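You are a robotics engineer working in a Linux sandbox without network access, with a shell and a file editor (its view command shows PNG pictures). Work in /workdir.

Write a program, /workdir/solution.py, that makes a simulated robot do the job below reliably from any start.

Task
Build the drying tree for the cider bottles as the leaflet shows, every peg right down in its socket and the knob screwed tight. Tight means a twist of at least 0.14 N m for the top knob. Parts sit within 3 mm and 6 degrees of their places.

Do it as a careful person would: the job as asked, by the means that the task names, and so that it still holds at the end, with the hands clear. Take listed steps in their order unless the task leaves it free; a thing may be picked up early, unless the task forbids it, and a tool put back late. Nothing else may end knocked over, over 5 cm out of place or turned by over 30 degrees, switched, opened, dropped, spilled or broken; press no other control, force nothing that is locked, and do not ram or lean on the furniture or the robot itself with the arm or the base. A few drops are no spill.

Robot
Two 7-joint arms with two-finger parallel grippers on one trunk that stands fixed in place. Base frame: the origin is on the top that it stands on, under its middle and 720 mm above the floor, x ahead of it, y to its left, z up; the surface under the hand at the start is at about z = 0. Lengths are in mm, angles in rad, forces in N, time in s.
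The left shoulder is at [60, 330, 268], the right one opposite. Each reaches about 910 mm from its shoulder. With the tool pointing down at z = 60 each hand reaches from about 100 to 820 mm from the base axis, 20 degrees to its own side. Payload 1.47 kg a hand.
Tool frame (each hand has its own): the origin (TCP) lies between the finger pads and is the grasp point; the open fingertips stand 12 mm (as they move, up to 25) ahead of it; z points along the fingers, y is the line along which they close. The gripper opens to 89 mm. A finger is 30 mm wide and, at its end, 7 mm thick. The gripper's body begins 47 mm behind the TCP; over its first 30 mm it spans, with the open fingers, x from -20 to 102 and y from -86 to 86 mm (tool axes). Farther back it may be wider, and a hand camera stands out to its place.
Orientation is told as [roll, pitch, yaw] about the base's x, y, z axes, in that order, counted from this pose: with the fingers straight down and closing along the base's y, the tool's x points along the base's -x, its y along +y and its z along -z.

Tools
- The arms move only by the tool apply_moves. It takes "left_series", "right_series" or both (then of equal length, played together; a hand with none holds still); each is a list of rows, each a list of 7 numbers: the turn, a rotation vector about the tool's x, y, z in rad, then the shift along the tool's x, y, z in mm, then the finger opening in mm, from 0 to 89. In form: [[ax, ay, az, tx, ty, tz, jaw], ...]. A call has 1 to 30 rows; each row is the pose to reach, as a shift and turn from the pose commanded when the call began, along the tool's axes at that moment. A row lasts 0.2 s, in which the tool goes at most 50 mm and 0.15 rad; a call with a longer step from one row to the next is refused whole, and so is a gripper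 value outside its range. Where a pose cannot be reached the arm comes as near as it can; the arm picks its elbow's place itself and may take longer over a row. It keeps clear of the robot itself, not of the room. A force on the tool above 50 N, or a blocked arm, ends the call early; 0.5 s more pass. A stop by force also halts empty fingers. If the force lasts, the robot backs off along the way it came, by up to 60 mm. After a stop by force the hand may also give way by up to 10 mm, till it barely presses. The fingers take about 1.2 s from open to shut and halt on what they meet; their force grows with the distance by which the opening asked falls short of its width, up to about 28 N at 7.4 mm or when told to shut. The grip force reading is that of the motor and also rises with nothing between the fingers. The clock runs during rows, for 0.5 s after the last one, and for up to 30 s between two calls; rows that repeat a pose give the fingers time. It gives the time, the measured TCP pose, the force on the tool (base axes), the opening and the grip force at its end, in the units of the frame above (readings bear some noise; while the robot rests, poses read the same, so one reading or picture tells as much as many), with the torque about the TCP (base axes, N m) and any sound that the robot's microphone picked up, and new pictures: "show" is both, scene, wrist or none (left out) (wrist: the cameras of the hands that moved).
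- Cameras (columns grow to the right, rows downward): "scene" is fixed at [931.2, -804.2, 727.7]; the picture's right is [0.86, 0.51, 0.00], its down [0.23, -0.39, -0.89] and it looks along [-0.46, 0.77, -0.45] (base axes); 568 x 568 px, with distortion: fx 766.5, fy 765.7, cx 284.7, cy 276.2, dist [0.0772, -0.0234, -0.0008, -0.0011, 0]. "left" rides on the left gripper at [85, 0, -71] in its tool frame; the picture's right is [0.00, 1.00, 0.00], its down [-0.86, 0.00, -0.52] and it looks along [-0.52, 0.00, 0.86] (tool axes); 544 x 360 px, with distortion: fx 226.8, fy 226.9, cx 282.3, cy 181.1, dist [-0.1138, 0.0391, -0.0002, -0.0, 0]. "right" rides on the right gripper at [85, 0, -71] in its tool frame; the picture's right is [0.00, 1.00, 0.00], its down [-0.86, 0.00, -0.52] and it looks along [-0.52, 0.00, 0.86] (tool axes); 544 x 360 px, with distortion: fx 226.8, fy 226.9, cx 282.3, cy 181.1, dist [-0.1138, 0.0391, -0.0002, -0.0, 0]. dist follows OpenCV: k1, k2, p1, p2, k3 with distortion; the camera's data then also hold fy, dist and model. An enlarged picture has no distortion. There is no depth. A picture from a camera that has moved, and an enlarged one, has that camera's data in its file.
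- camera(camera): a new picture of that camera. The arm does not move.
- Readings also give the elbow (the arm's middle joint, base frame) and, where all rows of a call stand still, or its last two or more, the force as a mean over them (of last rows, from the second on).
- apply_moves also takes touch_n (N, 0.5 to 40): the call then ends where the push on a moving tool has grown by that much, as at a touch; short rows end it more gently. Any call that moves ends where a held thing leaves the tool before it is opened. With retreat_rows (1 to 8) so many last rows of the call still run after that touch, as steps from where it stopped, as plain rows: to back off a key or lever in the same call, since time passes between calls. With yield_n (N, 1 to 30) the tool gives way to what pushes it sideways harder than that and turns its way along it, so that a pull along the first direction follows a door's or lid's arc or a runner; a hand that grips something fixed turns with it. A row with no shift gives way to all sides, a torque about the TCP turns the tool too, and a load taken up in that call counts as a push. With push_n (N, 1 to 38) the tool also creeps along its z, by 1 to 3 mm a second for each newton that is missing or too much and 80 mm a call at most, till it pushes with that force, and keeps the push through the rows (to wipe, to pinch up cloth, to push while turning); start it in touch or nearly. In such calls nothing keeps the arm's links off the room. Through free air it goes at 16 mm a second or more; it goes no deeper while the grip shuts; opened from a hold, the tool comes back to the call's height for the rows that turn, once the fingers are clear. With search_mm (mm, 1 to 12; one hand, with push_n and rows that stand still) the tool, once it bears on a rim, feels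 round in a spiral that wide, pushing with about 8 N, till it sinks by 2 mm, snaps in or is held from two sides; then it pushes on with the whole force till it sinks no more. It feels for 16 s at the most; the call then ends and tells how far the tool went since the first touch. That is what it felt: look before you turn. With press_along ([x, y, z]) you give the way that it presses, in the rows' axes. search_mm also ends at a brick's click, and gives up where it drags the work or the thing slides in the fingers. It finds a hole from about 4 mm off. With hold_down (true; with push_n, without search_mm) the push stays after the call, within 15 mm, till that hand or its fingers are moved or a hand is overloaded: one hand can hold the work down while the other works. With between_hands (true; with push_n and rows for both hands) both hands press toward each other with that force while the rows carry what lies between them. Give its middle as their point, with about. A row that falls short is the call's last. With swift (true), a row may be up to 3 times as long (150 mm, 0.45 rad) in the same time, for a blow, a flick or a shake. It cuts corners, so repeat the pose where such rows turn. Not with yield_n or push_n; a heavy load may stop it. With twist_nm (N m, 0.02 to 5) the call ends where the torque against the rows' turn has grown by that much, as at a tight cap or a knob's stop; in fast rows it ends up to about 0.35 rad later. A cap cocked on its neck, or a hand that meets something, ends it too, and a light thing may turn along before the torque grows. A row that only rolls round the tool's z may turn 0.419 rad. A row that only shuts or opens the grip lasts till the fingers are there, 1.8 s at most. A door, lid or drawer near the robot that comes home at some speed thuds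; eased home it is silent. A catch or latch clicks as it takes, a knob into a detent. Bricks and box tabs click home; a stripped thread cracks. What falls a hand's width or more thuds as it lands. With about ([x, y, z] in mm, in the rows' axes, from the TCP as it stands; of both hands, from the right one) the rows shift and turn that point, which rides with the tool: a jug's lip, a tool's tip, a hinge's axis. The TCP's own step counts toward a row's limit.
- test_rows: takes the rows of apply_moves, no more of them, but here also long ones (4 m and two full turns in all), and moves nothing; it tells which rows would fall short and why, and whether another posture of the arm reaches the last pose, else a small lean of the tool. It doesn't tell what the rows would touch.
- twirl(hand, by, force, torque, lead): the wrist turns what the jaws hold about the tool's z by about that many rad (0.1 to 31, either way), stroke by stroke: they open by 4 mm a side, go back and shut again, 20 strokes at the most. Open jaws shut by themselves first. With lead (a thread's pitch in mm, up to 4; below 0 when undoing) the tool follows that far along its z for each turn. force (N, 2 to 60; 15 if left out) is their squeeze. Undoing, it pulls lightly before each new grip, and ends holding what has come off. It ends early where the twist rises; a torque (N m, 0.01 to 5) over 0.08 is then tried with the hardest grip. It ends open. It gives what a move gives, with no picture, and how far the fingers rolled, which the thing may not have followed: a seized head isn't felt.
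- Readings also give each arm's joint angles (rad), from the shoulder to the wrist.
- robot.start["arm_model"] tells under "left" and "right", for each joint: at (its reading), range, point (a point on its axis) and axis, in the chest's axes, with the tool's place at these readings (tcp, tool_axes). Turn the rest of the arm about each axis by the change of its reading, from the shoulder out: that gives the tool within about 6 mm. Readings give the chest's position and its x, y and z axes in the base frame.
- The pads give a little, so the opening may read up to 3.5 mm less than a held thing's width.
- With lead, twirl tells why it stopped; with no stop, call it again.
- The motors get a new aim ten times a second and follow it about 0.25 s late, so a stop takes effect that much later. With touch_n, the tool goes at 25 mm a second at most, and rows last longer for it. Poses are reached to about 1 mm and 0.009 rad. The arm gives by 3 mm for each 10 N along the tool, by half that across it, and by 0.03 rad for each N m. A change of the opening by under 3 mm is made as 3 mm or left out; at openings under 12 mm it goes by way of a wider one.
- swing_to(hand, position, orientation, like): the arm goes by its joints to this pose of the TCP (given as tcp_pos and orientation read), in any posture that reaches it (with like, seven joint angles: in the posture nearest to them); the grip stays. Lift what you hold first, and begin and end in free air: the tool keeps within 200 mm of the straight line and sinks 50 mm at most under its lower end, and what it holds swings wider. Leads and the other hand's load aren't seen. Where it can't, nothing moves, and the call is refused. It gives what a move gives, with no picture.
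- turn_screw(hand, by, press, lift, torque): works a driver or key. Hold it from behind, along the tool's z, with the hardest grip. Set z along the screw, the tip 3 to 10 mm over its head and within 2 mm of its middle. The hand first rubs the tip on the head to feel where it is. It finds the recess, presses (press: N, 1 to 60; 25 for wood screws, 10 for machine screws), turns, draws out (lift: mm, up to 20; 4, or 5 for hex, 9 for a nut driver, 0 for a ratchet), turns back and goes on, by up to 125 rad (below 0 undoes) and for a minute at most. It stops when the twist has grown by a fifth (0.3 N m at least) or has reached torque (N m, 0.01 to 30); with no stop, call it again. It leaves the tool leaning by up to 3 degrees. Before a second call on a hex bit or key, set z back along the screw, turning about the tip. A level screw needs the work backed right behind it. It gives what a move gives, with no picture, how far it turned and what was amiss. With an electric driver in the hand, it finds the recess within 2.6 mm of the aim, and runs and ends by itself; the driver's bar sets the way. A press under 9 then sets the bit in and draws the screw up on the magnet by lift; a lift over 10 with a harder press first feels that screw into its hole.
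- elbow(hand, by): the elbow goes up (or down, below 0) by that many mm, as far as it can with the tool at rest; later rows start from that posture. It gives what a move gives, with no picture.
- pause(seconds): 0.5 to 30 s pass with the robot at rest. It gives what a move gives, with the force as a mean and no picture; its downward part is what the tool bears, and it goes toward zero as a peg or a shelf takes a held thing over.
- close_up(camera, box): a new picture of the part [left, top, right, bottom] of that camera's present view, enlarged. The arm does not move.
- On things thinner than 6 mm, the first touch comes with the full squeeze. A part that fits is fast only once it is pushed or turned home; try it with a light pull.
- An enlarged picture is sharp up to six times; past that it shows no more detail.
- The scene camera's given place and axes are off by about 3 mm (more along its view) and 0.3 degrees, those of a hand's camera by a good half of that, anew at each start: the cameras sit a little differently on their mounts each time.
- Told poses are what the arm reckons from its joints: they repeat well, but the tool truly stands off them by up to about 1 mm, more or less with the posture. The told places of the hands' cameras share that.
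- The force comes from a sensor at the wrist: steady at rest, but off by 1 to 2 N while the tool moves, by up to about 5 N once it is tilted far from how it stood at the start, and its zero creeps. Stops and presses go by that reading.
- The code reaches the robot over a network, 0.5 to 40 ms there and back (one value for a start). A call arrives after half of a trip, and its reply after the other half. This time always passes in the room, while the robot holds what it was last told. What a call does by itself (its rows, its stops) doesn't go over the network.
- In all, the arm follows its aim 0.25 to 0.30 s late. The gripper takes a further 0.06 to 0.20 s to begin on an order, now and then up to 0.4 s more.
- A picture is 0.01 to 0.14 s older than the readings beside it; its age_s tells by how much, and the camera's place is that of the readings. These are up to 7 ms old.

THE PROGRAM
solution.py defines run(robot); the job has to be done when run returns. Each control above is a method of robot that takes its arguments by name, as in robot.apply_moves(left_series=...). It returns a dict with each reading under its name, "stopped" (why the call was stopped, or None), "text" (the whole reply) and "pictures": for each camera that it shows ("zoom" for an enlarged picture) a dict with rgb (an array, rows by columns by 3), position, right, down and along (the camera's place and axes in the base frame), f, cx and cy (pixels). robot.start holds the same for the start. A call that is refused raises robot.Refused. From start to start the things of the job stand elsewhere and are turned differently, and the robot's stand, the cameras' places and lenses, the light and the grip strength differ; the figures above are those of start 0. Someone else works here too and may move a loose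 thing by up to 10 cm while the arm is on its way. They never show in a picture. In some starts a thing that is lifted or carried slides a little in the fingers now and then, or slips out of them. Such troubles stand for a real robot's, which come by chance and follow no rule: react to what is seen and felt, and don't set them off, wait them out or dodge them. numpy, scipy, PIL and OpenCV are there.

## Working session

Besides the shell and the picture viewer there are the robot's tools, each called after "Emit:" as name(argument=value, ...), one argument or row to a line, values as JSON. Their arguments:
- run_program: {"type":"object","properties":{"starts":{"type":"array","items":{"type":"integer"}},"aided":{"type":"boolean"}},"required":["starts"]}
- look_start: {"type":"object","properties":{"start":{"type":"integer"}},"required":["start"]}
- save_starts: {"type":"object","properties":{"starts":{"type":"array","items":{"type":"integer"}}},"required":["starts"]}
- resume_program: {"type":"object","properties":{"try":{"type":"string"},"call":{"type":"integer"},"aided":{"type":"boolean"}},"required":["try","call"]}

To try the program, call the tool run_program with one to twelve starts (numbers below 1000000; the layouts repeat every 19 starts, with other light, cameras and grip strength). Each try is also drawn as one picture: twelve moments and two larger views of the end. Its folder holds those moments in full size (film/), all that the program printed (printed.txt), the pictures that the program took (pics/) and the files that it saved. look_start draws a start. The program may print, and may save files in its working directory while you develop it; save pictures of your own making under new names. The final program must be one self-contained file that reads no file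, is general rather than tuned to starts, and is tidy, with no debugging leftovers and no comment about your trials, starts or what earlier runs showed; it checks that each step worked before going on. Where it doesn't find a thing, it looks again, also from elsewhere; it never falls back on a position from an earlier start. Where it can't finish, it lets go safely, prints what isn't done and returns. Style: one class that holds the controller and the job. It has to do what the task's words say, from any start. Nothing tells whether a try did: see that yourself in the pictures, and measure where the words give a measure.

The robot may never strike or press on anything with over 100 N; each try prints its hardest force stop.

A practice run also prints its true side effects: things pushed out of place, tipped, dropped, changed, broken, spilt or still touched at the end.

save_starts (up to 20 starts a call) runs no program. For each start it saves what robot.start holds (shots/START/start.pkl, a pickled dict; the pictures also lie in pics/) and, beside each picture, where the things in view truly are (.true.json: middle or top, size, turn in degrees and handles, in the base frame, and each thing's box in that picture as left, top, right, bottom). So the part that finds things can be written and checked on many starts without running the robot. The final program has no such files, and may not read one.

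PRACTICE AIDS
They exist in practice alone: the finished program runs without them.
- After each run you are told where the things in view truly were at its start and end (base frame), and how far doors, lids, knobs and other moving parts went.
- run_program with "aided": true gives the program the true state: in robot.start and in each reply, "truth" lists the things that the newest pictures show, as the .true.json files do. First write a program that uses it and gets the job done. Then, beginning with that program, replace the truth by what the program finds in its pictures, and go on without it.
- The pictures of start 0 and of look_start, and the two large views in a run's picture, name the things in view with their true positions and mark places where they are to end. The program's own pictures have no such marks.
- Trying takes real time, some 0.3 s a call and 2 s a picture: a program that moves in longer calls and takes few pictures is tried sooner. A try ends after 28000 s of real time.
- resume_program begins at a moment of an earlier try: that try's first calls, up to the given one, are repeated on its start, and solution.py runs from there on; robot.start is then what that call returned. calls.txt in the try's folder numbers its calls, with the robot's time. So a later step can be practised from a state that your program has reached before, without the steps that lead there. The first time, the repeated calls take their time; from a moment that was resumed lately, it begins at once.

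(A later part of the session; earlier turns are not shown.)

```bash
cd /workdir && grep -n -B9 -A4 'upper arm' runs/030_start133/log.txt | head -24 | cut -c1-220; echo; grep -n -B6 -m1 'out of reach' runs/030_start146/log.txt | cut -c1-260
```

```text
443-  303 lean peg 3 share 0.90 err [-0.03  0.87 -0.82] yaw  tilt 0.3/0
444-  304 605.0 apply l  [263.5, 460.5, 150.6] [0.005, 0.008, -2.676] F [0.4, -0.3, -0.6] w 35.5 0.0 
445-  305 607.5 apply l {'touch_n': 6} [264.4, 461.3, 109.6] [-0.003, 0.007, -2.676] F [0.5, 0.0, -0.9] w 35.5 0.0 
446-  306 609.1 apply l  [264.4, 461.3, 109.5] [-0.003, 0.007, -2.676] F [0.4, -0.6, -0.9] w 12.2 27.8 
447-  307 610.4 apply l  [264.1, 460.9, 144.8] [-0.003, 0.007, -2.676] F [0.7, -0.2, -1.0] w 12.2 10.8 
448-  308 611.9 apply l  [264.0, 461.0, 249.9] [-0.003, 0.007, -2.676] F [0.5, -0.1, -0.9] w 12.2 28.0 
449-308 t=611.9 bring left peg 3 green
450-  309 614.0 swing l  [358.8, 686.6, 511.0] [-0.206, 0.454, -2.356] F [0.9, -1.1, -1.8] w 12.2 27.9 
451-  310 617.4 swing l  [187.7, 63.9, 558.9] [-0.749, 0.218, 1.819] F [3.1, 1.4, -1.3] w 12.2 27.9 
452:  311 618.9 swing l  [191.3, 154.1, 415.4] [-0.632, -0.122, 1.539] F [2.3, 0.9, -1.2] w 12.2 28.3 ['the left upper arm leant on something, up to 49 N', 'hardest press of base, trunk or arm so far: 45 N', 'stops so fa
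453:311 FAIL in bring: the left arm was stopped (stopped (left hand): the arm was blocked (upper arm on something outside); the commanded pose is now the measured one)
454:311 FAIL in put_peg: the left arm was stopped (stopped (left hand): the arm was blocked (upper arm on something outside); the commanded pose is now the measured one)
455-311 t=618.9 back_out
456-311 t=618.9 put_peg green
457-311 t=618.9 bring left peg 3 green
458:  312 620.7 swing l  [260.4, 114.5, 326.8] [-0.346, -0.522, 1.89] F [0.6, -1.8, -2.3] w 12.2 27.7 ['the left upper arm leant on something, up to 29 N', 'hardest press of base, trunk or arm so far: 45 N', 'stops so fa
459-  travel left cost 1.4 posture off 0.04
460-  313 621.6 apply l  [260.7, 114.8, 327.8] [-0.345, -0.517, 1.892] F [0.6, -1.5, -2.2] w 12.2 28.0 ['hardest press of base, trunk or arm so far: 45 N', 'stops so far: 1']
461-  314 load peg 3  shares [0.93 0.93] slid [-0.57 -0.5  -0.99] [ 0.21 -0.54  0.09] err [0.2  0.16 0.44] yaw  tilt 35.6/35
462-  314 measure green True share 0.88 [292.44 221.17 165.15] yaw -46.9 moved [-0.26 -0.28  0.01] err [ 0.32  0.26 -0.35] yaw 0.1 tilt 0.1/0

135-  travel right cost 3.0 posture off 0.02
136-  96 158.3 apply r  [160.9, 236.5, 213.3] [-0.546, -0.295, 1.634] F [0.5, 0.1, 0.3] w 12.0 27.2 
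137-  97 load peg 6  shares [0.91 0.9 ] slid [0.02 0.39 0.48] [ 0.06  0.05 -0.  ] err [-1.68  1.19  0.1 ] yaw  tilt 35.1/35
138-  97 measure red True share 0.83 [256.58 291.35  49.95] yaw 28.6 moved [-1.07  0.74  0.18] err [-1.55  0.56 -0.55] yaw -0.4 tilt 0.2/0
139-  98 159.6 apply r  [160.8, 236.6, 209.9] [-0.546, -0.295, 1.634] F [0.6, 0.1, 0.2] w 12.0 26.6 
140-  99 160.3 apply r  [160.8, 236.6, 210.1] [-0.546, -0.297, 1.633] F [0.5, 0.0, 0.1] w 12.0 27.2 
141:99 FAIL in bring: the right hand did not get through (out of reach)
```

```bash
cd /workdir && wc -l src/*.py && cat src/a_head.py src/b_shapes.py
```

```text
  147 src/a_head.py
  340 src/b_shapes.py
  130 src/c_class.py
  132 src/c_kin.py
  127 src/d_move.py
  240 src/e_see.py
  391 src/f_job.py
    4 src/z_run.py
 1511 total
"""Builds the bottle drying tree: red tier, six pegs, green tier, knob, six more pegs.

Lengths are in mm and angles in rad. A pose is a 4 x 4 matrix in the base frame. Each part has its
origin in the middle of its foot and its z along its axis. Parts are found by their colour and
measured by fitting their edges in enlarged pictures; a held part is lined up with its seat by
measuring both with the same camera.
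"""
from itertools import product

import cv2
import numpy as np
from scipy.optimize import linear_sum_assignment
from scipy.spatial.transform import Rotation

HANDS = ("left", "right")
X, Y, Z = np.eye(3)
DOWN = np.diag([-1.0, 1.0, -1.0])  # tool axes at orientation [0, 0, 0]
SIXTH = np.pi / 3
NO_WAY = 1e3  # the cost of what can't be reached

# The parts.
HUB_TOP, HEX_H, TIER_H, STUD_H = 50.0, 20.0, 115.0, 10.0
SOCKET_TILT, MOUTH_R, MOUTH_Z, SOCKET_DEPTH = np.radians(35), 45.85, 45.0, 28.0
PEG_L, PEG_END_R = 120.0, 4.25
RACK_TOP = 29.0
RACK_HOLES = [(x, y, 6.0) for x in (-52, 0, 52) for y in (-26, 26)]
SPIGOT_PLAY = 0.06  # how far a tier can turn either way on its spigot
THREAD_PITCH = 1.5

# The hand as balls (x, y, z, radius) in the tool frame, without the fingers.
HAND_BALLS = [(0, y, z, r) for y in (-24, 24) for z, r in ((-72, 29), (-118, 36))] + [
    (92, 0, -82, 24), (58, 0, -108, 14), (-36, 0, -98, 25), (0, 0, -168, 48), (0, 0, -238, 50)]
FINGER_ENDS = [(-15, 0, 23), (15, 0, 23)]  # the corners of the fingers as they grip
PALM = 46.3  # from the TCP back to the gripper's body
SELF_MARGIN = 13.0  # the least that the robot keeps between a hand and an arm
ARM_GIVE = 0.7  # at the most, in mm for each newton
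# The robot's own mast and its clamp as capsules (end, end, radius).
MAST = [((0, 10, 100), (-165, 10, 700), 30), ((-165, 10, 700), (-150, 10, 830), 45),
        ((-110, 5, 105), (45, 5, 105), 28), ((0, 0, 0), (0, 0, 50), 58)]


# ---------------------------------------------------------------------- geometry

def unit(v):
    v = np.asarray(v, float)
    return v / np.maximum(np.linalg.norm(v, axis=-1, keepdims=True), 1e-12)


def turn(rotvec):
    return Rotation.from_rotvec(rotvec).as_matrix()


def frame(at=(0, 0, 0), axes=np.eye(3)):
    pose = np.eye(4)
    pose[:3, :3], pose[:3, 3] = axes, at
    return pose


def upright(at, yaw):
    return frame(at, turn(Z * yaw))


def nudge(move):
    """The pose for a shift and a rotation vector."""
    return frame(move[:3], turn(move[3:]))


def place(pose, points):
    return np.asarray(points, float) @ pose[:3, :3].T + pose[:3, 3]


def inverse(pose):
    return frame(-pose[:3, :3].T @ pose[:3, 3], pose[:3, :3].T)


def shifted(pose, by):
    """The pose shifted along the base's axes."""
    return frame(pose[:3, 3] + by, pose[:3, :3])


def ahead(pose, mm):
    """The pose shifted along its own z."""
    return pose @ frame(Z * mm)


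def rolled(pose, angle):
    """The pose turned about its own z."""
    return pose @ upright((0, 0, 0), angle)


def wrap(angle, period=2 * np.pi):
    return (angle + period / 2) % period - period / 2


def yaw_of(pose):
    return np.arctan2(pose[1, 0], pose[0, 0])


def tilt_of(pose):
    return np.arccos(np.clip(pose[2, 2], -1, 1))


def distance(pose, other):
    return np.linalg.norm(pose[:3, 3] - other[:3, 3])


def lattice(*ranges):
    return np.stack(np.meshgrid(*ranges, indexing="ij"), -1).astype(float)


def gap_to_capsules(points, capsules):
    """Distance of each point from the nearest of the capsules (end, end, radius)."""
    if not capsules:
        return np.full(points.shape[:-1], 1e3)
    a, b, r = (np.array(column, np.float32) for column in zip(*capsules))
    flat, along = points.reshape(-1, 3).astype(np.float32), b - a
    length2 = (along ** 2).sum(1) + 1e-6
    reach = flat @ along.T - (a * along).sum(1)
    t = np.clip(reach / length2, 0, 1)
    to_a = (flat ** 2).sum(1)[:, None] - 2 * flat @ a.T + (a ** 2).sum(1)
    gaps = np.sqrt(np.maximum(to_a - t * (2 * reach - t * length2), 0)) - r
    return gaps.min(1).reshape(points.shape[:-1])


def hidden(points, eye, cylinders):
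    """Which points lie behind one of the cylinders (end, end, radius), as seen from the eye."""
    a, b, r = (np.array(column, float) for column in zip(*cylinders))
    height, axis = np.linalg.norm(b - a, axis=1), unit(b - a)
    ray, start = unit(eye - points), points[:, None] - a
    start_z, ray_z = (start * axis).sum(2), ray @ axis.T + 1e-9
    slope = np.maximum(1 - ray_z ** 2, 1e-9)
    half = (start * ray[:, None]).sum(2) - start_z * ray_z
    root2 = half ** 2 - slope * ((start ** 2).sum(2) - start_z ** 2 - r ** 2)
    root, ends = np.sqrt(np.maximum(root2, 0)), np.sort([-start_z / ray_z, (height - start_z) / ray_z], 0)
    enters = np.maximum(np.maximum((-half - root) / slope, ends[0]), 1.0)
    leaves = np.minimum(np.minimum((root - half) / slope, ends[1]), np.linalg.norm(eye - points, axis=1)[:, None])
    return ((root2 > 0) & (leaves > enters)).any(1)


def placed(pose, capsules):
    return [(place(pose, a), place(pose, b), r) for a, b, r in capsules]


def socket_seat(k):
    """Pose of a peg that is right down in socket k, in its tier's frame."""
    return ahead(upright((0, 0, 0), k * SIXTH) @ frame((MOUTH_R, 0, MOUTH_Z), turn(Y * SOCKET_TILT)), -SOCKET_DEPTH)


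# ---------------------------------------------------------------------- shapes
# A shape has sharp edges (points and their directions), rods whose outlines show, solids that hide
# what lies behind them, a hull of capsules for the arms to avoid, and points inside and outside
# its coloured body. Its yaw repeats after the period.

def ring(radius, z, count, pose=np.eye(4)):
    angle = np.arange(count) * 2 * np.pi / count
    out = np.stack([np.cos(angle), np.sin(angle), 0 * angle], 1)
    return np.stack([place(pose, radius * out + z * Z), np.cross(Z, out) @ pose[:3, :3].T], 1)


def stroke(a, b, count):
    points = a + (np.arange(count)[:, None] + 0.5) / count * (b - a)
    return np.stack([points, np.tile(unit(b - a), (count, 1))], 1)


def loop(corners, count):
    corners = np.array(corners, float)
    return np.vstack([stroke(a, b, count) for a, b in zip(corners, np.roll(corners, -1, 0))])


def polygon(radius, z, sides, count):
    return loop(ring(radius, z, sides)[:, 0], count)


def hexagon(foot):
    """Edges of the hexagonal spigot that a tier sits on."""
    return [polygon(10.4, foot + HEX_H, 6, 4), polygon(12.7, foot + HEX_H - 3, 6, 4), polygon(12.7, foot, 6, 3)]


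def shape(edges, rods=(), solids=(), hull=(), inside=(), outside=(), period=0.0):
    edges = np.vstack(edges)
    body = np.vstack([end + ring(r, 0, 6, frame(axes=Rotation.align_vectors([np.subtract(b, a)], [Z])[0].as_matrix()))[:, 0]
                      for a, b, r in solids for end in np.linspace(a, b, 3)])
    return dict(edges=edges, rods=list(rods), solids=list(solids), hull=list(hull), period=period, body=body,
                inside=np.array(inside), outside=np.array(outside), size=np.linalg.norm(edges[:, 0, :2], axis=1).max())


def tier_shape(top_edges, top_r, top_h):
    mouths = [ahead(socket_seat(k), SOCKET_DEPTH) for k in range(6)]

    def sockets(start, end, radius):
        return [capsule for mouth in mouths for capsule in placed(mouth, [(Z * start, Z * end, radius)])]

    top = (Z * TIER_H, Z * (TIER_H + top_h - 3), top_r)
    return shape([ring(20, TIER_H, 20), ring(21, TIER_H - 1, 20), ring(21, 0.5, 24), *top_edges]
                 + [ring(r, 0, 16, mouth) for mouth in mouths for r in (9.8, 7.65)],
                 rods=[(Z * 45, Z * 112, 21), *sockets(-22, -1, 9.7)],
                 solids=[(Z, Z * (TIER_H - 1), 20.6), top, *sockets(-45, -0.3, 9.4)],
                 hull=[(Z * 21, Z * (TIER_H - 10), 22), top, *sockets(-30, -4, 11)],
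                 inside=[*ring(14, 20, 4)[:, 0], *ring(14, 65, 4)[:, 0], *ring(14, 105, 4)[:, 0], *ring(30, 30, 6)[:, 0]],
                 outside=ring(80, 30, 16)[:, 0], period=SIXTH)


def box(half_x, half_y, z):
    return [(half_x * i, half_y * j, z) for i, j in ((1, 1), (-1, 1), (-1, -1), (1, -1))]


HUB_EDGES = [ring(21, HUB_TOP, 24), ring(33.9, 8, 32), ring(21, 22, 16)]
HUB_SOLIDS = [(Z, Z * (HUB_TOP - 0.3), 20.6), (Z * HUB_TOP, Z * (HUB_TOP + HEX_H - 3), 10.8)]
RIM = ring(123, 16, 12)[:, 0]
SHAPES = {
    "dish": shape([*HUB_EDGES, ring(110.3, 7.7, 64), ring(119.2, 25.5, 64)], solids=HUB_SOLIDS,
                  hull=[(Z * 10, Z * 50, 22), *((a, b, 13) for a, b in zip(RIM, np.roll(RIM, 1, 0)))],
                  inside=[*ring(60, 24, 8)[:, 0], *ring(110, 24, 24)[:, 0]], outside=ring(135, 24, 24)[:, 0]),
    "hub": shape([*HUB_EDGES, *hexagon(HUB_TOP)], solids=HUB_SOLIDS, period=SIXTH),
    "red": tier_shape(hexagon(TIER_H), 10.8, HEX_H),
    "green": tier_shape([], 4.5, STUD_H + 3),
    "knob": shape([polygon(14, 36, 12, 3), polygon(19, 31, 12, 4), polygon(19, 17, 12, 4), ring(13, 0, 32),
                   ring(5.3, 0, 16)], rods=[(Z, Z * 12, 13), (Z * 17, Z * 31, 18.7)],
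                  solids=[(Z * 17.3, Z * 30.7, 18), (Z * 0.3, Z * 35.7, 12.7)], hull=[(Z * 18, Z * 20, 21)],
                  inside=[*ring(12, 30, 8)[:, 0], Z * 30, Z * 15], outside=ring(42, 15, 12)[:, 0], period=SIXTH / 2),
    "rack": shape([loop(box(75, 48, RACK_TOP), 24), loop(box(75, 48, 0), 12)]
                  + [ring(7.3, RACK_TOP, 12, frame((x, y, 0))) for x, y, _ in RACK_HOLES],
                  solids=[((-74, y, 15), (74, y, 15), 14.5) for y in (-33, -11, 11, 33)],
                  hull=[((-64, y, 15), (64, y, 15), 17) for y in (-33, 0, 33)],
                  inside=lattice((-68, -26, 26, 68), (-41, 0, 41), (RACK_TOP,)).reshape(-1, 3),
                  outside=loop(box(95, 68, 15), 6)[:, 0], period=np.pi),
    "peg": shape([ring(6, 2, 28), ring(PEG_END_R, PEG_L, 28)], rods=[(Z * 2, Z * (PEG_L - 2), 6)],
                 solids=[(Z * 2, Z * (PEG_L - 2), 5.8), (Z * 0.1, Z * (PEG_L - 0.1), 4.1)],
                 hull=[(Z * 5, Z * (PEG_L - 5), 6)]),
}
# Colours against the table's, as logarithms: red over green, blue over green, lightness and its spread.
COLOURS = {"dish": (-0.32, 0.36, -0.4, 1.2), "red": (1.28, -0.08, -1.0, 1.2), "green": (-0.72, -0.45, -1.2, 1.2),
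           "rack": (0.14, -0.28, 0.1, 0.5)}


def kind_of(name):
    return name.split()[0]


def shape_of(name):
    return SHAPES[kind_of(name)]


def outline(view, form, pose):
    """The edge points of a shape that can be seen in a view, and their directions."""
    local_eye, edges = place(inverse(pose), view["eye"]), [form["edges"]]
    for a, b, radius in form["rods"]:
        axis = unit(b - a)
        toward = local_eye - a - axis * ((local_eye - a) @ axis)
        near = min(radius / np.linalg.norm(toward), 0.99)
        for side in (-1, 1):
            out = radius * (near * unit(toward) + side * np.sqrt(1 - near ** 2) * np.cross(axis, unit(toward)))
            edges.append(stroke(a + out, b + out, int(np.linalg.norm(b - a) / 6) + 1))
    edges = np.vstack(edges)
    points, directions = place(pose, edges[:, 0]), edges[:, 1] @ pose[:3, :3].T
    seen = ~hidden(points, view["eye"], view["screens"] + placed(pose, form["solids"]))
    return points[seen], directions[seen]


# ---------------------------------------------------------------------- pictures

CELL = 5.0
GROUND = lattice(np.arange(-100, 1000, CELL), np.arange(-1000, 1000, CELL), (0,))[:, :, 0]


def seen_from(view, pose):
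    return dict(view, pose=pose, eye=pose[:3, 3])


def project(view, points):
    """Pixels of the points; those that lie outside the lens's field get pixels far off the picture."""
    local = (points - view["eye"]) @ view["pose"][:3, :3]
    flat = local[..., :2] / np.maximum(local[..., 2:], 1e-3)
    r2 = np.minimum((flat ** 2).sum(-1, keepdims=True), 4.0)
    return np.clip(flat * (1 + view["dist"][0] * r2 + view["dist"][1] * r2 ** 2) * view["f"] + view["c"], -1e4, 1e4)


def in_picture(view, pixels, margin=3):
    return ((pixels > margin) & (pixels < np.array(view["image"].shape[1::-1]) - 1 - margin)).all(-1)


def sample(image, pixels, border=cv2.BORDER_CONSTANT):
    return cv2.remap(image, pixels.astype(np.float32), None, cv2.INTER_LINEAR, borderMode=border)


def pixel_normals(view, points, directions):
    pixels = project(view, points)
    along = unit(project(view, points + 0.1 * directions) - pixels)
    return pixels, along[:, ::-1] * (-1, 1)


def table_colour(view):
    pixels = project(view, GROUND[::4, ::4])
    return np.median(sample(view["image"], pixels)[in_picture(view, pixels)], 0)


def colour_match(view, kind, glint=5):
    """How well each pixel matches the colour of a kind of part, from 0 to 1. Glints so many pixels wide are filled."""
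    tone = np.log((view["image"] + 0.05) / (view["table"] + 0.05))
    red, blue, light = tone[..., 0] - tone[..., 1], tone[..., 2] - tone[..., 1], tone.mean(2)
    if kind == "knob":
        match = np.clip(-2.5 * light - 0.8, 0, 1) * np.clip(2.5 - 7 * np.hypot(red, blue - 0.08), 0, 1)
    else:
        its_red, its_blue, its_light, spread = COLOURS[kind]
        strength = its_red ** 2 + its_blue ** 2
        along, across = (red * its_red + blue * its_blue) / strength, (red * its_blue - blue * its_red) / strength
        match = np.clip(2.5 * along - 3.5 * abs(across) - 0.5, 0, 1) * np.exp(-((light - its_light) / spread) ** 4)
    return cv2.morphologyEx(match, cv2.MORPH_CLOSE, np.ones((glint, glint)))


def likely_places(view, kind):
    """Poses on the table, best first, at which the picture has a patch of a part's colour and size."""
    form, match = SHAPES[kind], colour_match(view, kind)
    points = np.vstack([form["inside"], form["outside"]])
    weights = np.r_[np.full(len(form["inside"]), 1 / len(form["inside"])),
                    np.full(len(form["outside"]), -1 / len(form["outside"]))]
    layers = {z: sample(match, project(view, GROUND + z * Z)) for z in set(points[:, 2])}
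    yaws = np.arange(0, np.pi, np.pi / 18) if form["period"] > SIXTH else [0.0]
    scores = np.array([cv2.blur(sum(
        weight * np.roll(layers[z], (-round(x / CELL), -round(y / CELL)), (0, 1))
        for weight, (x, y, _), z in zip(weights, points @ turn(Z * yaw).T, points[:, 2])), (3, 3)) for yaw in yaws])
    while scores.max() > 0.42:
        k, i, j = np.unravel_index(scores.argmax(), scores.shape)
        yield upright(GROUND[i, j], yaws[k])
        scores[:, np.linalg.norm(GROUND - GROUND[i, j], axis=2) < 40 + form["size"]] = 0


def edge_maps(view, slack):
    """For eight directions: how strong an edge lies within slack pixels of each pixel."""
    tone = np.sqrt(view["image"] + 0.01)
    dx, dy = cv2.Sobel(tone, -1, 1, 0) / 8, cv2.Sobel(tone, -1, 0, 1) / 8
    xx, xy, yy = (dx * dx).sum(2), (dx * dy).sum(2), (dy * dy).sum(2)
    across = [np.sqrt(np.maximum(xx * c * c + 2 * xy * c * s + yy * s * s, 0)).astype(np.float32)
              for c, s in ring(1, 0, 16)[:8, 0, :2]]
    near = cv2.getStructuringElement(cv2.MORPH_ELLIPSE, (2 * int(slack) + 1,) * 2)
    edges = [np.maximum(across[k] - 1.5 * across[k - 4], 0) for k in range(8)]
    return np.array([cv2.GaussianBlur(cv2.dilate(e / (e + 0.012), near), (0, 0), 0.5 + slack / 2) for e in edges])


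def best_pose(view, form, poses, step, shifts=np.zeros((1, 3))):
    """Of the poses, each with all the shifts, the one whose outline lies on the strongest edges."""
    maps = edge_maps(view, 0.5 * step * pixels_per_mm(view, poses[0]))
    best, best_score = poses[0], 0.0
    for pose in poses:
        points, directions = outline(view, form, pose)
        pixels, normals = pixel_normals(view, points, directions)
        bins = np.round(np.arctan2(normals[:, 1], normals[:, 0]) * 8 / np.pi).astype(int) % 8
        pixels = project(view, points + shifts[:, None])
        column, row = np.moveaxis(np.round(np.clip(pixels, 0, np.array(maps.shape[:0:-1]) - 1)).astype(int), 2, 0)
        scores = (maps[bins, row, column] * in_picture(view, pixels)).sum(1) / (len(points) + 10)
        if scores.max() > best_score:
            best, best_score = shifted(pose, shifts[scores.argmax()]), scores.max()
    return best


def turned_copies(form, pose, step, play):
    """The pose rolled by up to play either way, in turns that move the shape's rim by about a step."""
    count = 2 * int(np.ceil(play * form["size"] / step / 1.5)) + 1
    return [rolled(pose, angle) for angle in np.linspace(-play, play, count)]


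def pixels_per_mm(view, pose):
    return view["f"][0] / np.linalg.norm(place(pose, Z * 40) - view["eye"])


def edge_offsets(view, pixels, normals, reach):
    """How far along its normal each pixel is from the nearest clear edge, or NaN."""
    offsets = np.arange(-reach - 1, reach + 1.1, 0.5)
    across = pixels[:, None] + normals[:, None] * offsets[:, None]
    profile = sum(sample(view["image"], across + aside * normals[:, None, ::-1] * (1, -1), cv2.BORDER_REPLICATE)
                  for aside in (-1.5, 0, 1.5)) / 3
    slope = np.linalg.norm(profile[:, 2:] - profile[:, :-2], axis=2)
    before, here, after = slope[:, :-2], slope[:, 1:-1], slope[:, 2:]
    clear = (here >= before) & (here > after) & (here > 0.024 * np.sqrt(profile[:, 2:-2].mean(2) + 0.01))
    worth = clear * np.sqrt(here) * np.exp(-(offsets[2:-2] / reach) ** 2)
    peak = offsets[2:-2] + 0.25 * (before - after) / np.minimum(before - 2 * here + after, -1e-9)
    return np.where(worth.max(1) > 0, peak[np.arange(len(pixels)), worth.argmax(1)], np.nan)


def edge_equations(view, form, pose, anchors, reach):
    """Compares an outline with the picture's edges.

    Returns how far each point is from an edge, its weight, and how it moves for a shift and a turn
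    about the axes of each anchor.
    """
    points, directions = outline(view, form, pose)
    pixels, normals = pixel_normals(view, points, directions)
    shown = in_picture(view, pixels)
    points, pixels, normals = points[shown], pixels[shown], normals[shown]
    offsets = np.nan_to_num(edge_offsets(view, pixels, normals, reach), nan=1e3) if shown.any() else np.zeros(0)
    ways = [way for anchor in anchors for way in (
        *anchor[:3, :3].T, *(np.cross(axis, points - anchor[:3, 3]) for axis in anchor[:3, :3].T))]
    jacobian = np.array([((project(view, points + 1e-3 * way) - pixels) * normals).sum(1) / 1e-3 for way in ways])
    return offsets, (1 + (3 * offsets / reach) ** 2) ** -2, jacobian


def refined(move, spread, offsets, weights, jacobian):
    """One step of least squares for a move that is expected to be about as small as the spread."""
    stiffness, weighted = np.array(spread, float) ** -2, jacobian * weights
    return move + np.linalg.solve(weighted @ jacobian.T + np.diag(stiffness), weighted @ offsets - stiffness * move)


def share_on_edges(offsets):
    return (abs(offsets) < 1.2).sum() / max(len(offsets) + 5, 40)


def fit(views, form, pose, anchor, spread, step):
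    """Moves a pose about the anchor till its outline lies on the edges. Also returns the share of it that does."""
    move, first = np.zeros(6), max(3.0, 1.5 * step * pixels_per_mm(views[0], pose))
    for reach in [*np.geomspace(first, 2.5, 6), 2.5, 2.5]:
        moved = anchor @ nudge(move) @ inverse(anchor) @ pose
        offsets, weights, jacobian = map(np.hstack, zip(*(
            edge_equations(view, form, moved, [anchor], reach) for view in views)))
        move = refined(move, spread, offsets, weights, jacobian)
    return moved, share_on_edges(offsets)


def fit_peg(view, pose):
    """Pose of a peg that may lean in its hole, or None if it can't be made out."""
    form, pivot = SHAPES["peg"], ahead(pose, 12)
    leans = lattice(*[np.linspace(-0.1, 0.1, 9)] * 2, (0,)).reshape(-1, 3)
    for poses in ([pose], [pivot @ frame(axes=turn(lean)) @ frame(Z * -12) for lean in leans]):
        guess = best_pose(view, form, poses, 2.0)
        found, share = fit([view], form, guess, ahead(guess, 12), (0.5, 0.5, 0.3, 0.02, 0.02, 1e-3), 2.0)
        if share > 0.45:
            return found
    return None


def fit_mount(views, form, pose):
    """The error of a camera's told pose, from views of one standing part, and the worst view's share on edges."""
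    move, spread = np.zeros(12), (2, 2, 2, 0.004, 0.004, 0.004, 9, 9, 0.4, 0.002, 0.002, 1e-4)
    for reach in [*np.geomspace(12, 2.5, 6), 2.5, 2.5]:
        mount, moved = inverse(nudge(move[:6])), pose @ nudge(move[6:])
        offsets, weights, jacobians = zip(*(
            edge_equations(seen_from(view, view["pose"] @ mount), form, moved, [view["pose"], pose], reach)
            for view in views))
        move = refined(move, spread, np.hstack(offsets), np.hstack(weights) / 4, np.hstack(jacobians))
    return mount, min(map(share_on_edges, offsets))


def densest_point(views, kind, near):
    """The point around another, at any height, where the views agree most on a patch of a part's colour, or None."""
    across, score = np.arange(-140, 141, 10), 0
    points = near * (1, 1, 0) + lattice(across, across, np.arange(15, 310, 12)).reshape(-1, 3)
    for view in views:
        match, size = colour_match(view, kind), int(1.3 * SHAPES[kind]["size"] * pixels_per_mm(view, frame(near))) + 1
        patches = cv2.blur(match, (size, size)) - 0.7 * cv2.blur(match, (4 * size, 4 * size))
        score += sample(patches, project(view, points[None]))[0] * ~hidden(points, view["eye"], view["screens"])
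    return points[score.argmax()] if score.max() > 0.25 * len(views) else None


def colour_guesses(views, kind, near, dice):
    """Poses near a point that have wandered till the part's body lies within its colour in all the views."""
    body = SHAPES[kind]["body"]
    middle, size = body.mean(0), np.ptp(body[:, 2])

    def softened(view, mm):
        scale = pixels_per_mm(view, frame(near))
        return cv2.blur(colour_match(view, kind, int(6 * scale) + 1), (int(mm * scale) + 1,) * 2)

    def worth(at, axes):
        points = np.einsum("nij,kj->nki", axes, body - middle) + at[:, None]
        inside = sum(sample(match, project(view, points)).mean(1) for view, match in zip(views, matches))
        return inside + 0.03 * np.minimum(points[..., 2].min(1), 0)

    at, axes = near + dice.normal(size=(300, 3)) * 20, turn(dice.normal(size=(300, 3)) * 3)
    for stride, keep in ((0.4, 300), (0.2, 250), (0.1, 200), (0.05, 150), (0.025, 100)):
        matches = [softened(view, stride * size) for view in views]
        best = np.argsort(-worth(at, axes))[:keep]
        at, axes, score = at[best], axes[best], worth(at[best], axes[best])
        for _ in range(30):
            moves = dice.normal(size=(keep, 6)) * stride * dice.uniform(0.2, 1, (keep, 1))
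            new_at, new_axes = at + 0.6 * size * moves[:, :3], turn(2 * moves[:, 3:]) @ axes
            new_score = worth(new_at, new_axes)
            better = new_score > score
            at[better], axes[better], score[better] = new_at[better], new_axes[better], new_score[better]
    return [frame(point - its_axes @ middle, its_axes) for point, its_axes in zip(at, axes)]


def fit_fallen(views, kind, near, dice):
    """Pose of a part that lies anyhow near a point, and the share of its outline that is on edges."""
    form, fits = SHAPES[kind], [(pose, 0.0) for pose in colour_guesses(views, kind, near, dice)]
    for keep in (100, 25, 10, 5, 3, 2):
        fits = sorted((fit(views, form, pose, pose @ frame(form["body"].mean(0)), (4, 4, 4, 0.2, 0.2, 0.2), 3.0)
                       for pose, _ in fits[:keep]), key=lambda found: -found[1])
    return fits[0]
```

```bash
cd /workdir && cat src/c_class.py src/c_kin.py
```

```text
# ---------------------------------------------------------------------- grips

THINGS = ("dish", "red", "green", "knob", "rack 0", "rack 1")
PEGS = [f"peg {i}" for i in range(12)]
ROLLS = np.arange(12) * np.pi / 6
TILTS = (0.0, -0.3, 0.3, -0.6, 0.6, -0.8)  # between the tool and a part's axis, for when a straight grip is out of reach
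# For each kind of part: the TCP's height on it, its width there and the opening to come with.
GRIPS = {"red": (95, 42, 89), "green": (95, 42, 89), "knob": (33, 36.7, 70), "peg": (105, 12, 36)}
# For a fallen part: the heights on it at which it may be taken, and the tilt at which it lies still.
FALLEN = {"red": ((70, 85, 105), 2.0), "green": ((70, 85, 105), 1.92), "knob": ((24,), np.pi / 2)}
LEANS = np.linspace(-1.05, 1.05, 15)  # of the tool, from the vertical
# What each part goes on, and its pose there.
SEATS = {"red": ("dish", upright(Z * HUB_TOP, SIXTH / 2)), "green": ("red", upright(Z * TIER_H, SIXTH / 2)),
         "knob": ("green", frame(Z * TIER_H))}
# How far above its seat a part first meets what it goes on.
ENTRY = {"red": HEX_H, "green": HEX_H, "knob": STUD_H, "peg": SOCKET_DEPTH}
STROKE = 2.6  # of the wrist on the knob; a longer one would draw the elbow outward
KNOB_TORQUE = 0.22  # N m
# Where a hand looks when something is missing.
SURVEY = [(250, -100, 0), (550, 250, 0), (300, 100, 0), (300, 600, 0), (500, -200, 0), (750, 450, 0), (650, 0, 0),
          (250, -450, 0)]
LOOKOUT = 390.0  # the height of the tool for that, over all that may stand or lie there
VANTAGES = [(-50, 0), (50, 0), (-20, -130), (-20, 130), (0, -260), (0, 260)]  # of the tool from what it looks at


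def grip_on(name, tilt, roll=0.0):
    """Pose of the tool that grips a part, in the part's frame. The knob is taken by its flats."""
    return upright(Z * GRIPS[kind_of(name)][0], roll + np.pi / 12 * (name == "knob")) @ frame(axes=turn(Y * tilt) @ DOWN)


def fallen_grips(name, pose):
    """Heights on a fallen part and tool poses to grip it there, with the fingers level and clear of the floor."""
    axis, floor = pose[:3, 2], max(0.0, place(pose, SHAPES[name]["body"])[:, 2].min())
    rolls = ROLLS if abs(axis[2]) > 0.99 else ROLLS[::3] if name == "knob" else ROLLS[::6]
    for height, roll, lean in product(FALLEN[name][0], rolls + np.arctan2(axis[1], axis[0]), LEANS):
        tool = ahead(frame(place(pose, Z * height), turn(Z * roll) @ turn(Y * lean) @ DOWN), -10)
        yield height, shifted(tool, Z * max(0.0, floor + 3 - place(tool, FINGER_ENDS)[:, 2].min()))


def wanted_grip(name, pose):
    """The tool pose that comes nearest to a straight grip on a part that rests at this pose."""
    top = pose[:3, 2] + 0.01 * pose[:3, 0]
    axes = turn(Z * np.arctan2(top[1], top[0])) @ turn(Y * min(tilt_of(pose), LEANS[-1])) @ DOWN
    return ahead(frame(place(pose, Z * GRIPS[kind_of(name)][0]), axes), -15)


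def grip_tilt(grip):
    """The tilt of a tool pose against the z of the frame that it is given in."""
    return np.arctan2(grip[2, 0], -grip[2, 2])


def poised(name, seat):
    """Pose of a part that is held ready over its seat."""
    return shifted(ahead(seat, ENTRY[kind_of(name)] + 8), 26 * Z)


def palm_on_peg(tilt, roll):
    """Pose of the tool whose palm lies on a peg's top, in the peg's frame."""
    top = (PEG_L - GRIPS["peg"][0]) * np.cos(tilt) + PEG_END_R * abs(np.sin(tilt))
    return ahead(grip_on("peg", tilt, roll), PALM - top)


class BottleTree:
    """The controller and the job. A step that fails raises RuntimeError and is then tried afresh."""

    def __init__(self, robot):
        self.robot, self.state = robot, dict(robot.start)
        self.jaw = dict.fromkeys(HANDS, 89.0)
        self.arms = {hand: self.read_arm(hand) for hand in HANDS}
        self.mount = {camera: np.eye(4) for camera in (*HANDS, "scene")}  # errors of the cameras' told poses
        self.lens = {hand: (self.view(hand, robot.start["pictures"][hand]), self.pose(hand)) for hand in HANDS}
        self.missing = list(THINGS)
        # Each part's holder (the table, a hand or another part) and its pose on that holder.
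        self.parts = {name: ("table", frame(Z * -5000)) for name in self.missing}
        self.parts.update({peg: (f"rack {i // 6}", frame(RACK_HOLES[i % 6])) for i, peg in enumerate(PEGS)})
        self.ground = {}  # where each part was last seen on the table
        self.upset = False  # once something has fallen, a missing tier or knob may lie anyhow
        self.fallen = set()  # those that are not known to stand on the table
        self.circled = []  # where they have been looked for
        self.at_work = None
        self.way_out = None  # the free pose from which the hand at work went in
        self.shunned = []  # such poses from which something went wrong
        self.proud = None  # a peg in its socket that may not be right down yet
        self.dice = np.random.default_rng(0)

    # ------------------------------------------------------------------ where things are

    def where(self, name):
        if name == "table":
            return np.eye(4)
        if name in HANDS:
            return self.pose(name)
        holder, local = self.parts[name]
        return self.where(holder) @ local

    def note(self, name, pose, holder=None):
        holder = holder or self.parts[name][0]
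        self.parts[name] = holder, inverse(self.where(holder)) @ pose

    def lowest(self, name):
        """The part at the bottom of the stack that this one is in."""
        holder = self.parts[name][0]
        return self.lowest(holder) if holder in self.parts else name

    def on(self, holder):
        return [name for name in self.parts if self.parts[name][0] == holder]

    def capsules(self, which, skip):
        """The hulls or the solids of all parts but those to skip."""
        return [capsule for name in self.parts if name not in skip
                for capsule in placed(self.where(name), shape_of(name)[which])]

    def clear_ground(self):
        """Strips of table, from the dish to the other parts, on which nothing unknown stands.

        For fallen parts more room is needed. The leaflet is behind the racks, so the tiers' side of them is added.
        """
        if "dish" not in self.ground:
            return []
        flat = {name: pose[:3, 3] * (1, 1, 0) for name, pose in self.ground.items()}
        strips = [(flat["dish"], flat["dish"], 130)] + [
            (flat["dish"], point * (1, 1, 0), 60) for name, pose in self.ground.items()
            for point in place(pose, RACK_HOLES if kind_of(name) == "rack" else [(0, 0, 0)])]
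        if self.upset and all(name in flat for name in THINGS):
            a, b = flat["rack 0"], flat["rack 1"]
            front = unit(np.cross(Z, b - a))
            front *= 220 * np.sign(front @ (flat["red"] + flat["green"] + flat["knob"] - 3 * a))
            strips.append((a + front + (a - b) / 4, b + front + (b - a) / 4, 220))
        return strips

    # ------------------------------------------------------------------ arm model

    def read_arm(self, hand):
        """Joint axes and a hull of balls for one arm, in the base frame at its first readings."""
        model = self.robot.start["arm_model"][hand]
        chest = frame(self.state["chest position"], np.array(self.state["chest axes"]).T)
        point, axis = place(chest, model["point"]), unit(np.array(model["axis"]) @ chest[:3, :3].T)
        tool = chest @ frame(model["tcp"], Rotation.from_matrix(np.transpose(model["tool_axes"])).as_matrix())
        shoulder, elbow, wrist, side = point[0], point[3], point[5], np.sign(axis[0, 2])
        bend, bulge = wrist + axis[4] * ((elbow - wrist) @ axis[4]), shoulder + 60 * side * axis[1]
        chains = [(0, shoulder * (1, 1, 0), shoulder, 50, 6),
                  (2, bulge, bulge + 0.3 * (point[2] - shoulder), 52, 2),
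                  (3, (shoulder + point[2]) / 2, point[2], 54, 3),
                  (3, elbow - 55 * axis[3], elbow + 55 * axis[3], 52, 3),
                  (4, bend, (bend + 3 * wrist) / 4, 50, 5),
                  (5, wrist - 30 * axis[5], wrist + 30 * axis[5], 50, 2)]
        balls = [(link, p, r) for link, a, b, r, n in chains for p in np.linspace(a, b, n)]
        return dict(at=np.array(model["at"]), limits=np.array(model["range"]), point=point, axis=axis,
                    tool=tool, side=side, link=np.array([b[0] for b in balls]),
                    centre=np.array([b[1] for b in balls]), radius=np.array([b[2] for b in balls], float))

    def links(self, hand, joints):
        """For n postures: how each link has moved from the model's posture, n x 8 x 4 x 4."""
        arm = self.arms[hand]
        angles = np.atleast_2d(joints) - arm["at"]
        moved = np.tile(np.eye(4), (len(angles), 8, 1, 1))
        for i in range(7):
            step = np.tile(np.eye(4), (len(angles), 1, 1))
            step[:, :3, :3] = turn(angles[:, i, None] * arm["axis"][i])
            step[:, :3, 3] = arm["point"][i] - step[:, :3, :3] @ arm["point"][i]
            moved[:, i + 1] = moved[:, i] @ step
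        return moved

    def tool_at(self, hand, joints):
        return self.links(hand, joints)[:, 7] @ self.arms[hand]["tool"]

    def solve(self, hand, poses, joints, rounds=25):
        """Postures near the given ones that reach the poses, and which of them do."""
        arm, joints = self.arms[hand], np.array(joints, float)
        for _ in range(rounds):
            moved = self.links(hand, joints)
            tool = moved[:, 7] @ arm["tool"]
            spin = Rotation.from_matrix(poses[:, :3, :3] @ tool[:, :3, :3].transpose(0, 2, 1)).as_rotvec()
            miss = np.hstack([(poses[:, :3, 3] - tool[:, :3, 3]) / 300, spin])
            axis = np.einsum("nkij,kj->nki", moved[:, :7, :3, :3], arm["axis"])
            point = np.einsum("nkij,kj->nki", moved[:, :7, :3, :3], arm["point"]) + moved[:, :7, :3, 3]
            jacobian = np.concatenate([np.cross(axis, tool[:, None, :3, 3] - point) / 300, axis], 2)
            inner = jacobian.transpose(0, 2, 1) @ jacobian + 2e-3 * np.eye(6)
            step = (jacobian @ np.linalg.solve(inner, miss[..., None]))[..., 0]
            joints += step / np.maximum(1, np.abs(step).max(1, keepdims=True) / 0.5)
            joints[:, :6] = np.clip(joints[:, :6], *arm["limits"][:6].T)
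        return joints, np.linalg.norm(miss, axis=1) < 3e-3

    def hull(self, hand, joints, loaded=True):
        """Centres (n x m x 3) and radii of the balls round the arm, the hand, its fingers and its load."""
        arm, jaw, moved = self.arms[hand], self.jaw[hand], self.links(hand, joints)
        load = [capsule for name in self.on(hand) if loaded
                for capsule in placed(self.parts[name][1], shape_of(name)["hull"])]
        if self.on(hand):
            jaw = self.state[hand + "_grip_width"]
        carried = np.array(HAND_BALLS + [ball for side in (-1, 1) for ball in (
            (0, side * (46 + 0.3 * jaw), -35 - 0.3 * jaw, 15), (0, side * (16 + jaw / 2), -22, 18),
            (-8, side * (6 + jaw / 2), 14 - jaw / 8, 12), (8, side * (6 + jaw / 2), 14 - jaw / 8, 12))] + [
            (*p, r + 2) for a, b, r in load for p in np.linspace(a, b, int(np.linalg.norm(b - a) / 22) + 2)], float)
        moved = moved[:, np.r_[arm["link"], np.full(len(carried), 7)]]
        centre = np.vstack([arm["centre"], place(arm["tool"], carried[:, :3])])
        return (np.einsum("nkij,kj->nki", moved[..., :3, :3], centre) + moved[..., :3, 3],
                np.r_[arm["radius"], carried[:, 3]])

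    def balls(self, hand, joints=None):
        """The hull of an arm as capsules."""
        centres, radii = self.hull(hand, self.joints(hand) if joints is None else joints)
        return [(p, p, r) for centre in centres for p, r in zip(centre, radii)]

    def clearance(self, hand, joints, working=None, alone=False):
        """Least room round the arm in each posture.

        The part it is working on doesn't count, and the fingers then need less room. Alone, only the
        other arm's column counts.
        """
        centre, radius = self.hull(hand, joints, not working)
        link = self.arms[hand]["link"]
        column, elbow, fingers = (link == 0).sum(), np.argmax(link == 4) - 3, len(link) + len(HAND_BALLS)
        other = [(a, b, r + SELF_MARGIN) for a, b, r in self.balls(HANDS[hand == "left"])]
        apart = gap_to_capsules(centre[:, column:], MAST + other[:column if alone else None]) - radius[column:]
        folded = np.linalg.norm(centre[:, len(link):, None] - centre[:, None, :elbow], axis=3)
        folded -= radius[:elbow] + SELF_MARGIN
        outer, upper = centre[:, elbow:], slice(column + 2, elbow)
        room = np.minimum(gap_to_capsules(outer, self.capsules("hull", [working, *self.on(hand)])),
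                          self.room_over_table(outer)) - radius[elbow:]
        if working:
            room[:, fingers - elbow:] *= 3
        room = np.hstack([room, 3 * (self.room_over_table(centre[:, upper]) - radius[upper] + 10)])
        return np.minimum(np.minimum(apart.min(1), room.min(1)), (folded.min(2) - radius[len(link):]).min(1))

    def room_over_table(self, points):
        """Room above the table. Away from the parts, where the leaflet may lean, it counts as filled."""
        height, aside = points[..., 2], gap_to_capsules(points * (1, 1, 0), self.clear_ground())
        return np.minimum(height, np.maximum(height - 280, 0.5 * height - 0.87 * aside + 25))

    def strain(self, hand, joints):
        """Cost of postures: near a limit, with a straight wrist or elbow, or with the elbow swung out."""
        arm = self.arms[hand]
        spare = np.minimum(joints - arm["limits"][:, 0], arm["limits"][:, 1] - joints)
        cost = (np.maximum(0, 0.6 - spare) ** 2).sum(1) * 12 + NO_WAY * (spare.min(1) < 0.1)
        cost += 12 * np.maximum(0, 0.6 - joints[:, 5]) ** 2 + 12 * np.maximum(0, 0.8 - joints[:, 3]) ** 2
        return cost + 0.4 * joints[:, 2] ** 2 + 0.3 * joints[:, 4] ** 2 + 0.05 * joints[:, 6] ** 2

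    def postures(self, hand, courses, working=None, alone=False):
        """For each course (a few poses passed in turn): its best postures and their cost."""
        arm, courses = self.arms[hand], np.array(courses)
        swivels = (-0.9, -0.4, 0, 0.4, 0.9)
        poses = np.repeat(courses, len(swivels), 0)
        wrist = poses[:, 0, :3, 3] - 240 * poses[:, 0, :3, 2] - arm["point"][0]
        bearing, swivel = np.arctan2(wrist[:, 1], wrist[:, 0]), np.tile(swivels, len(courses))
        joints = np.tile([0, 0, 0, 1.7, 0, 1.3, 0], (len(poses), 1))
        joints[:, 0], joints[:, 2] = arm["side"] * (bearing + swivel), -arm["side"] * swivel
        joints[:, 6] = wrap(arm["side"] * (bearing - np.arctan2(poses[:, 0, 1, 0], poses[:, 0, 0, 0])))
        cost, passed = np.zeros(len(poses)), []
        for i in range(poses.shape[1]):
            joints, reached = self.solve(hand, poses[:, i], joints, 10 if i else 20)
            if i == 0:
                joints[:, 6] = wrap(joints[:, 6])
            room = self.clearance(hand, joints, working if i else None, alone)
            cramped = (np.maximum(0, 45 - room) / 20) ** 2 + (np.clip(18 - room, 0, 18) / 4) ** 2
            cost = np.maximum(cost, self.strain(hand, joints) + cramped + NO_WAY * (~reached | (room < 4)))
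            passed.append(joints)
        for pose in self.shunned:
            cost += 30 * (np.linalg.norm((poses[:, 0] - pose) * (1, 1, 1, 0.005), axis=(1, 2)) < 0.25)
        best = np.arange(len(courses)) * len(swivels) + cost.reshape(-1, len(swivels)).argmin(1)
        return np.stack(passed, 1)[best], cost[best]
```

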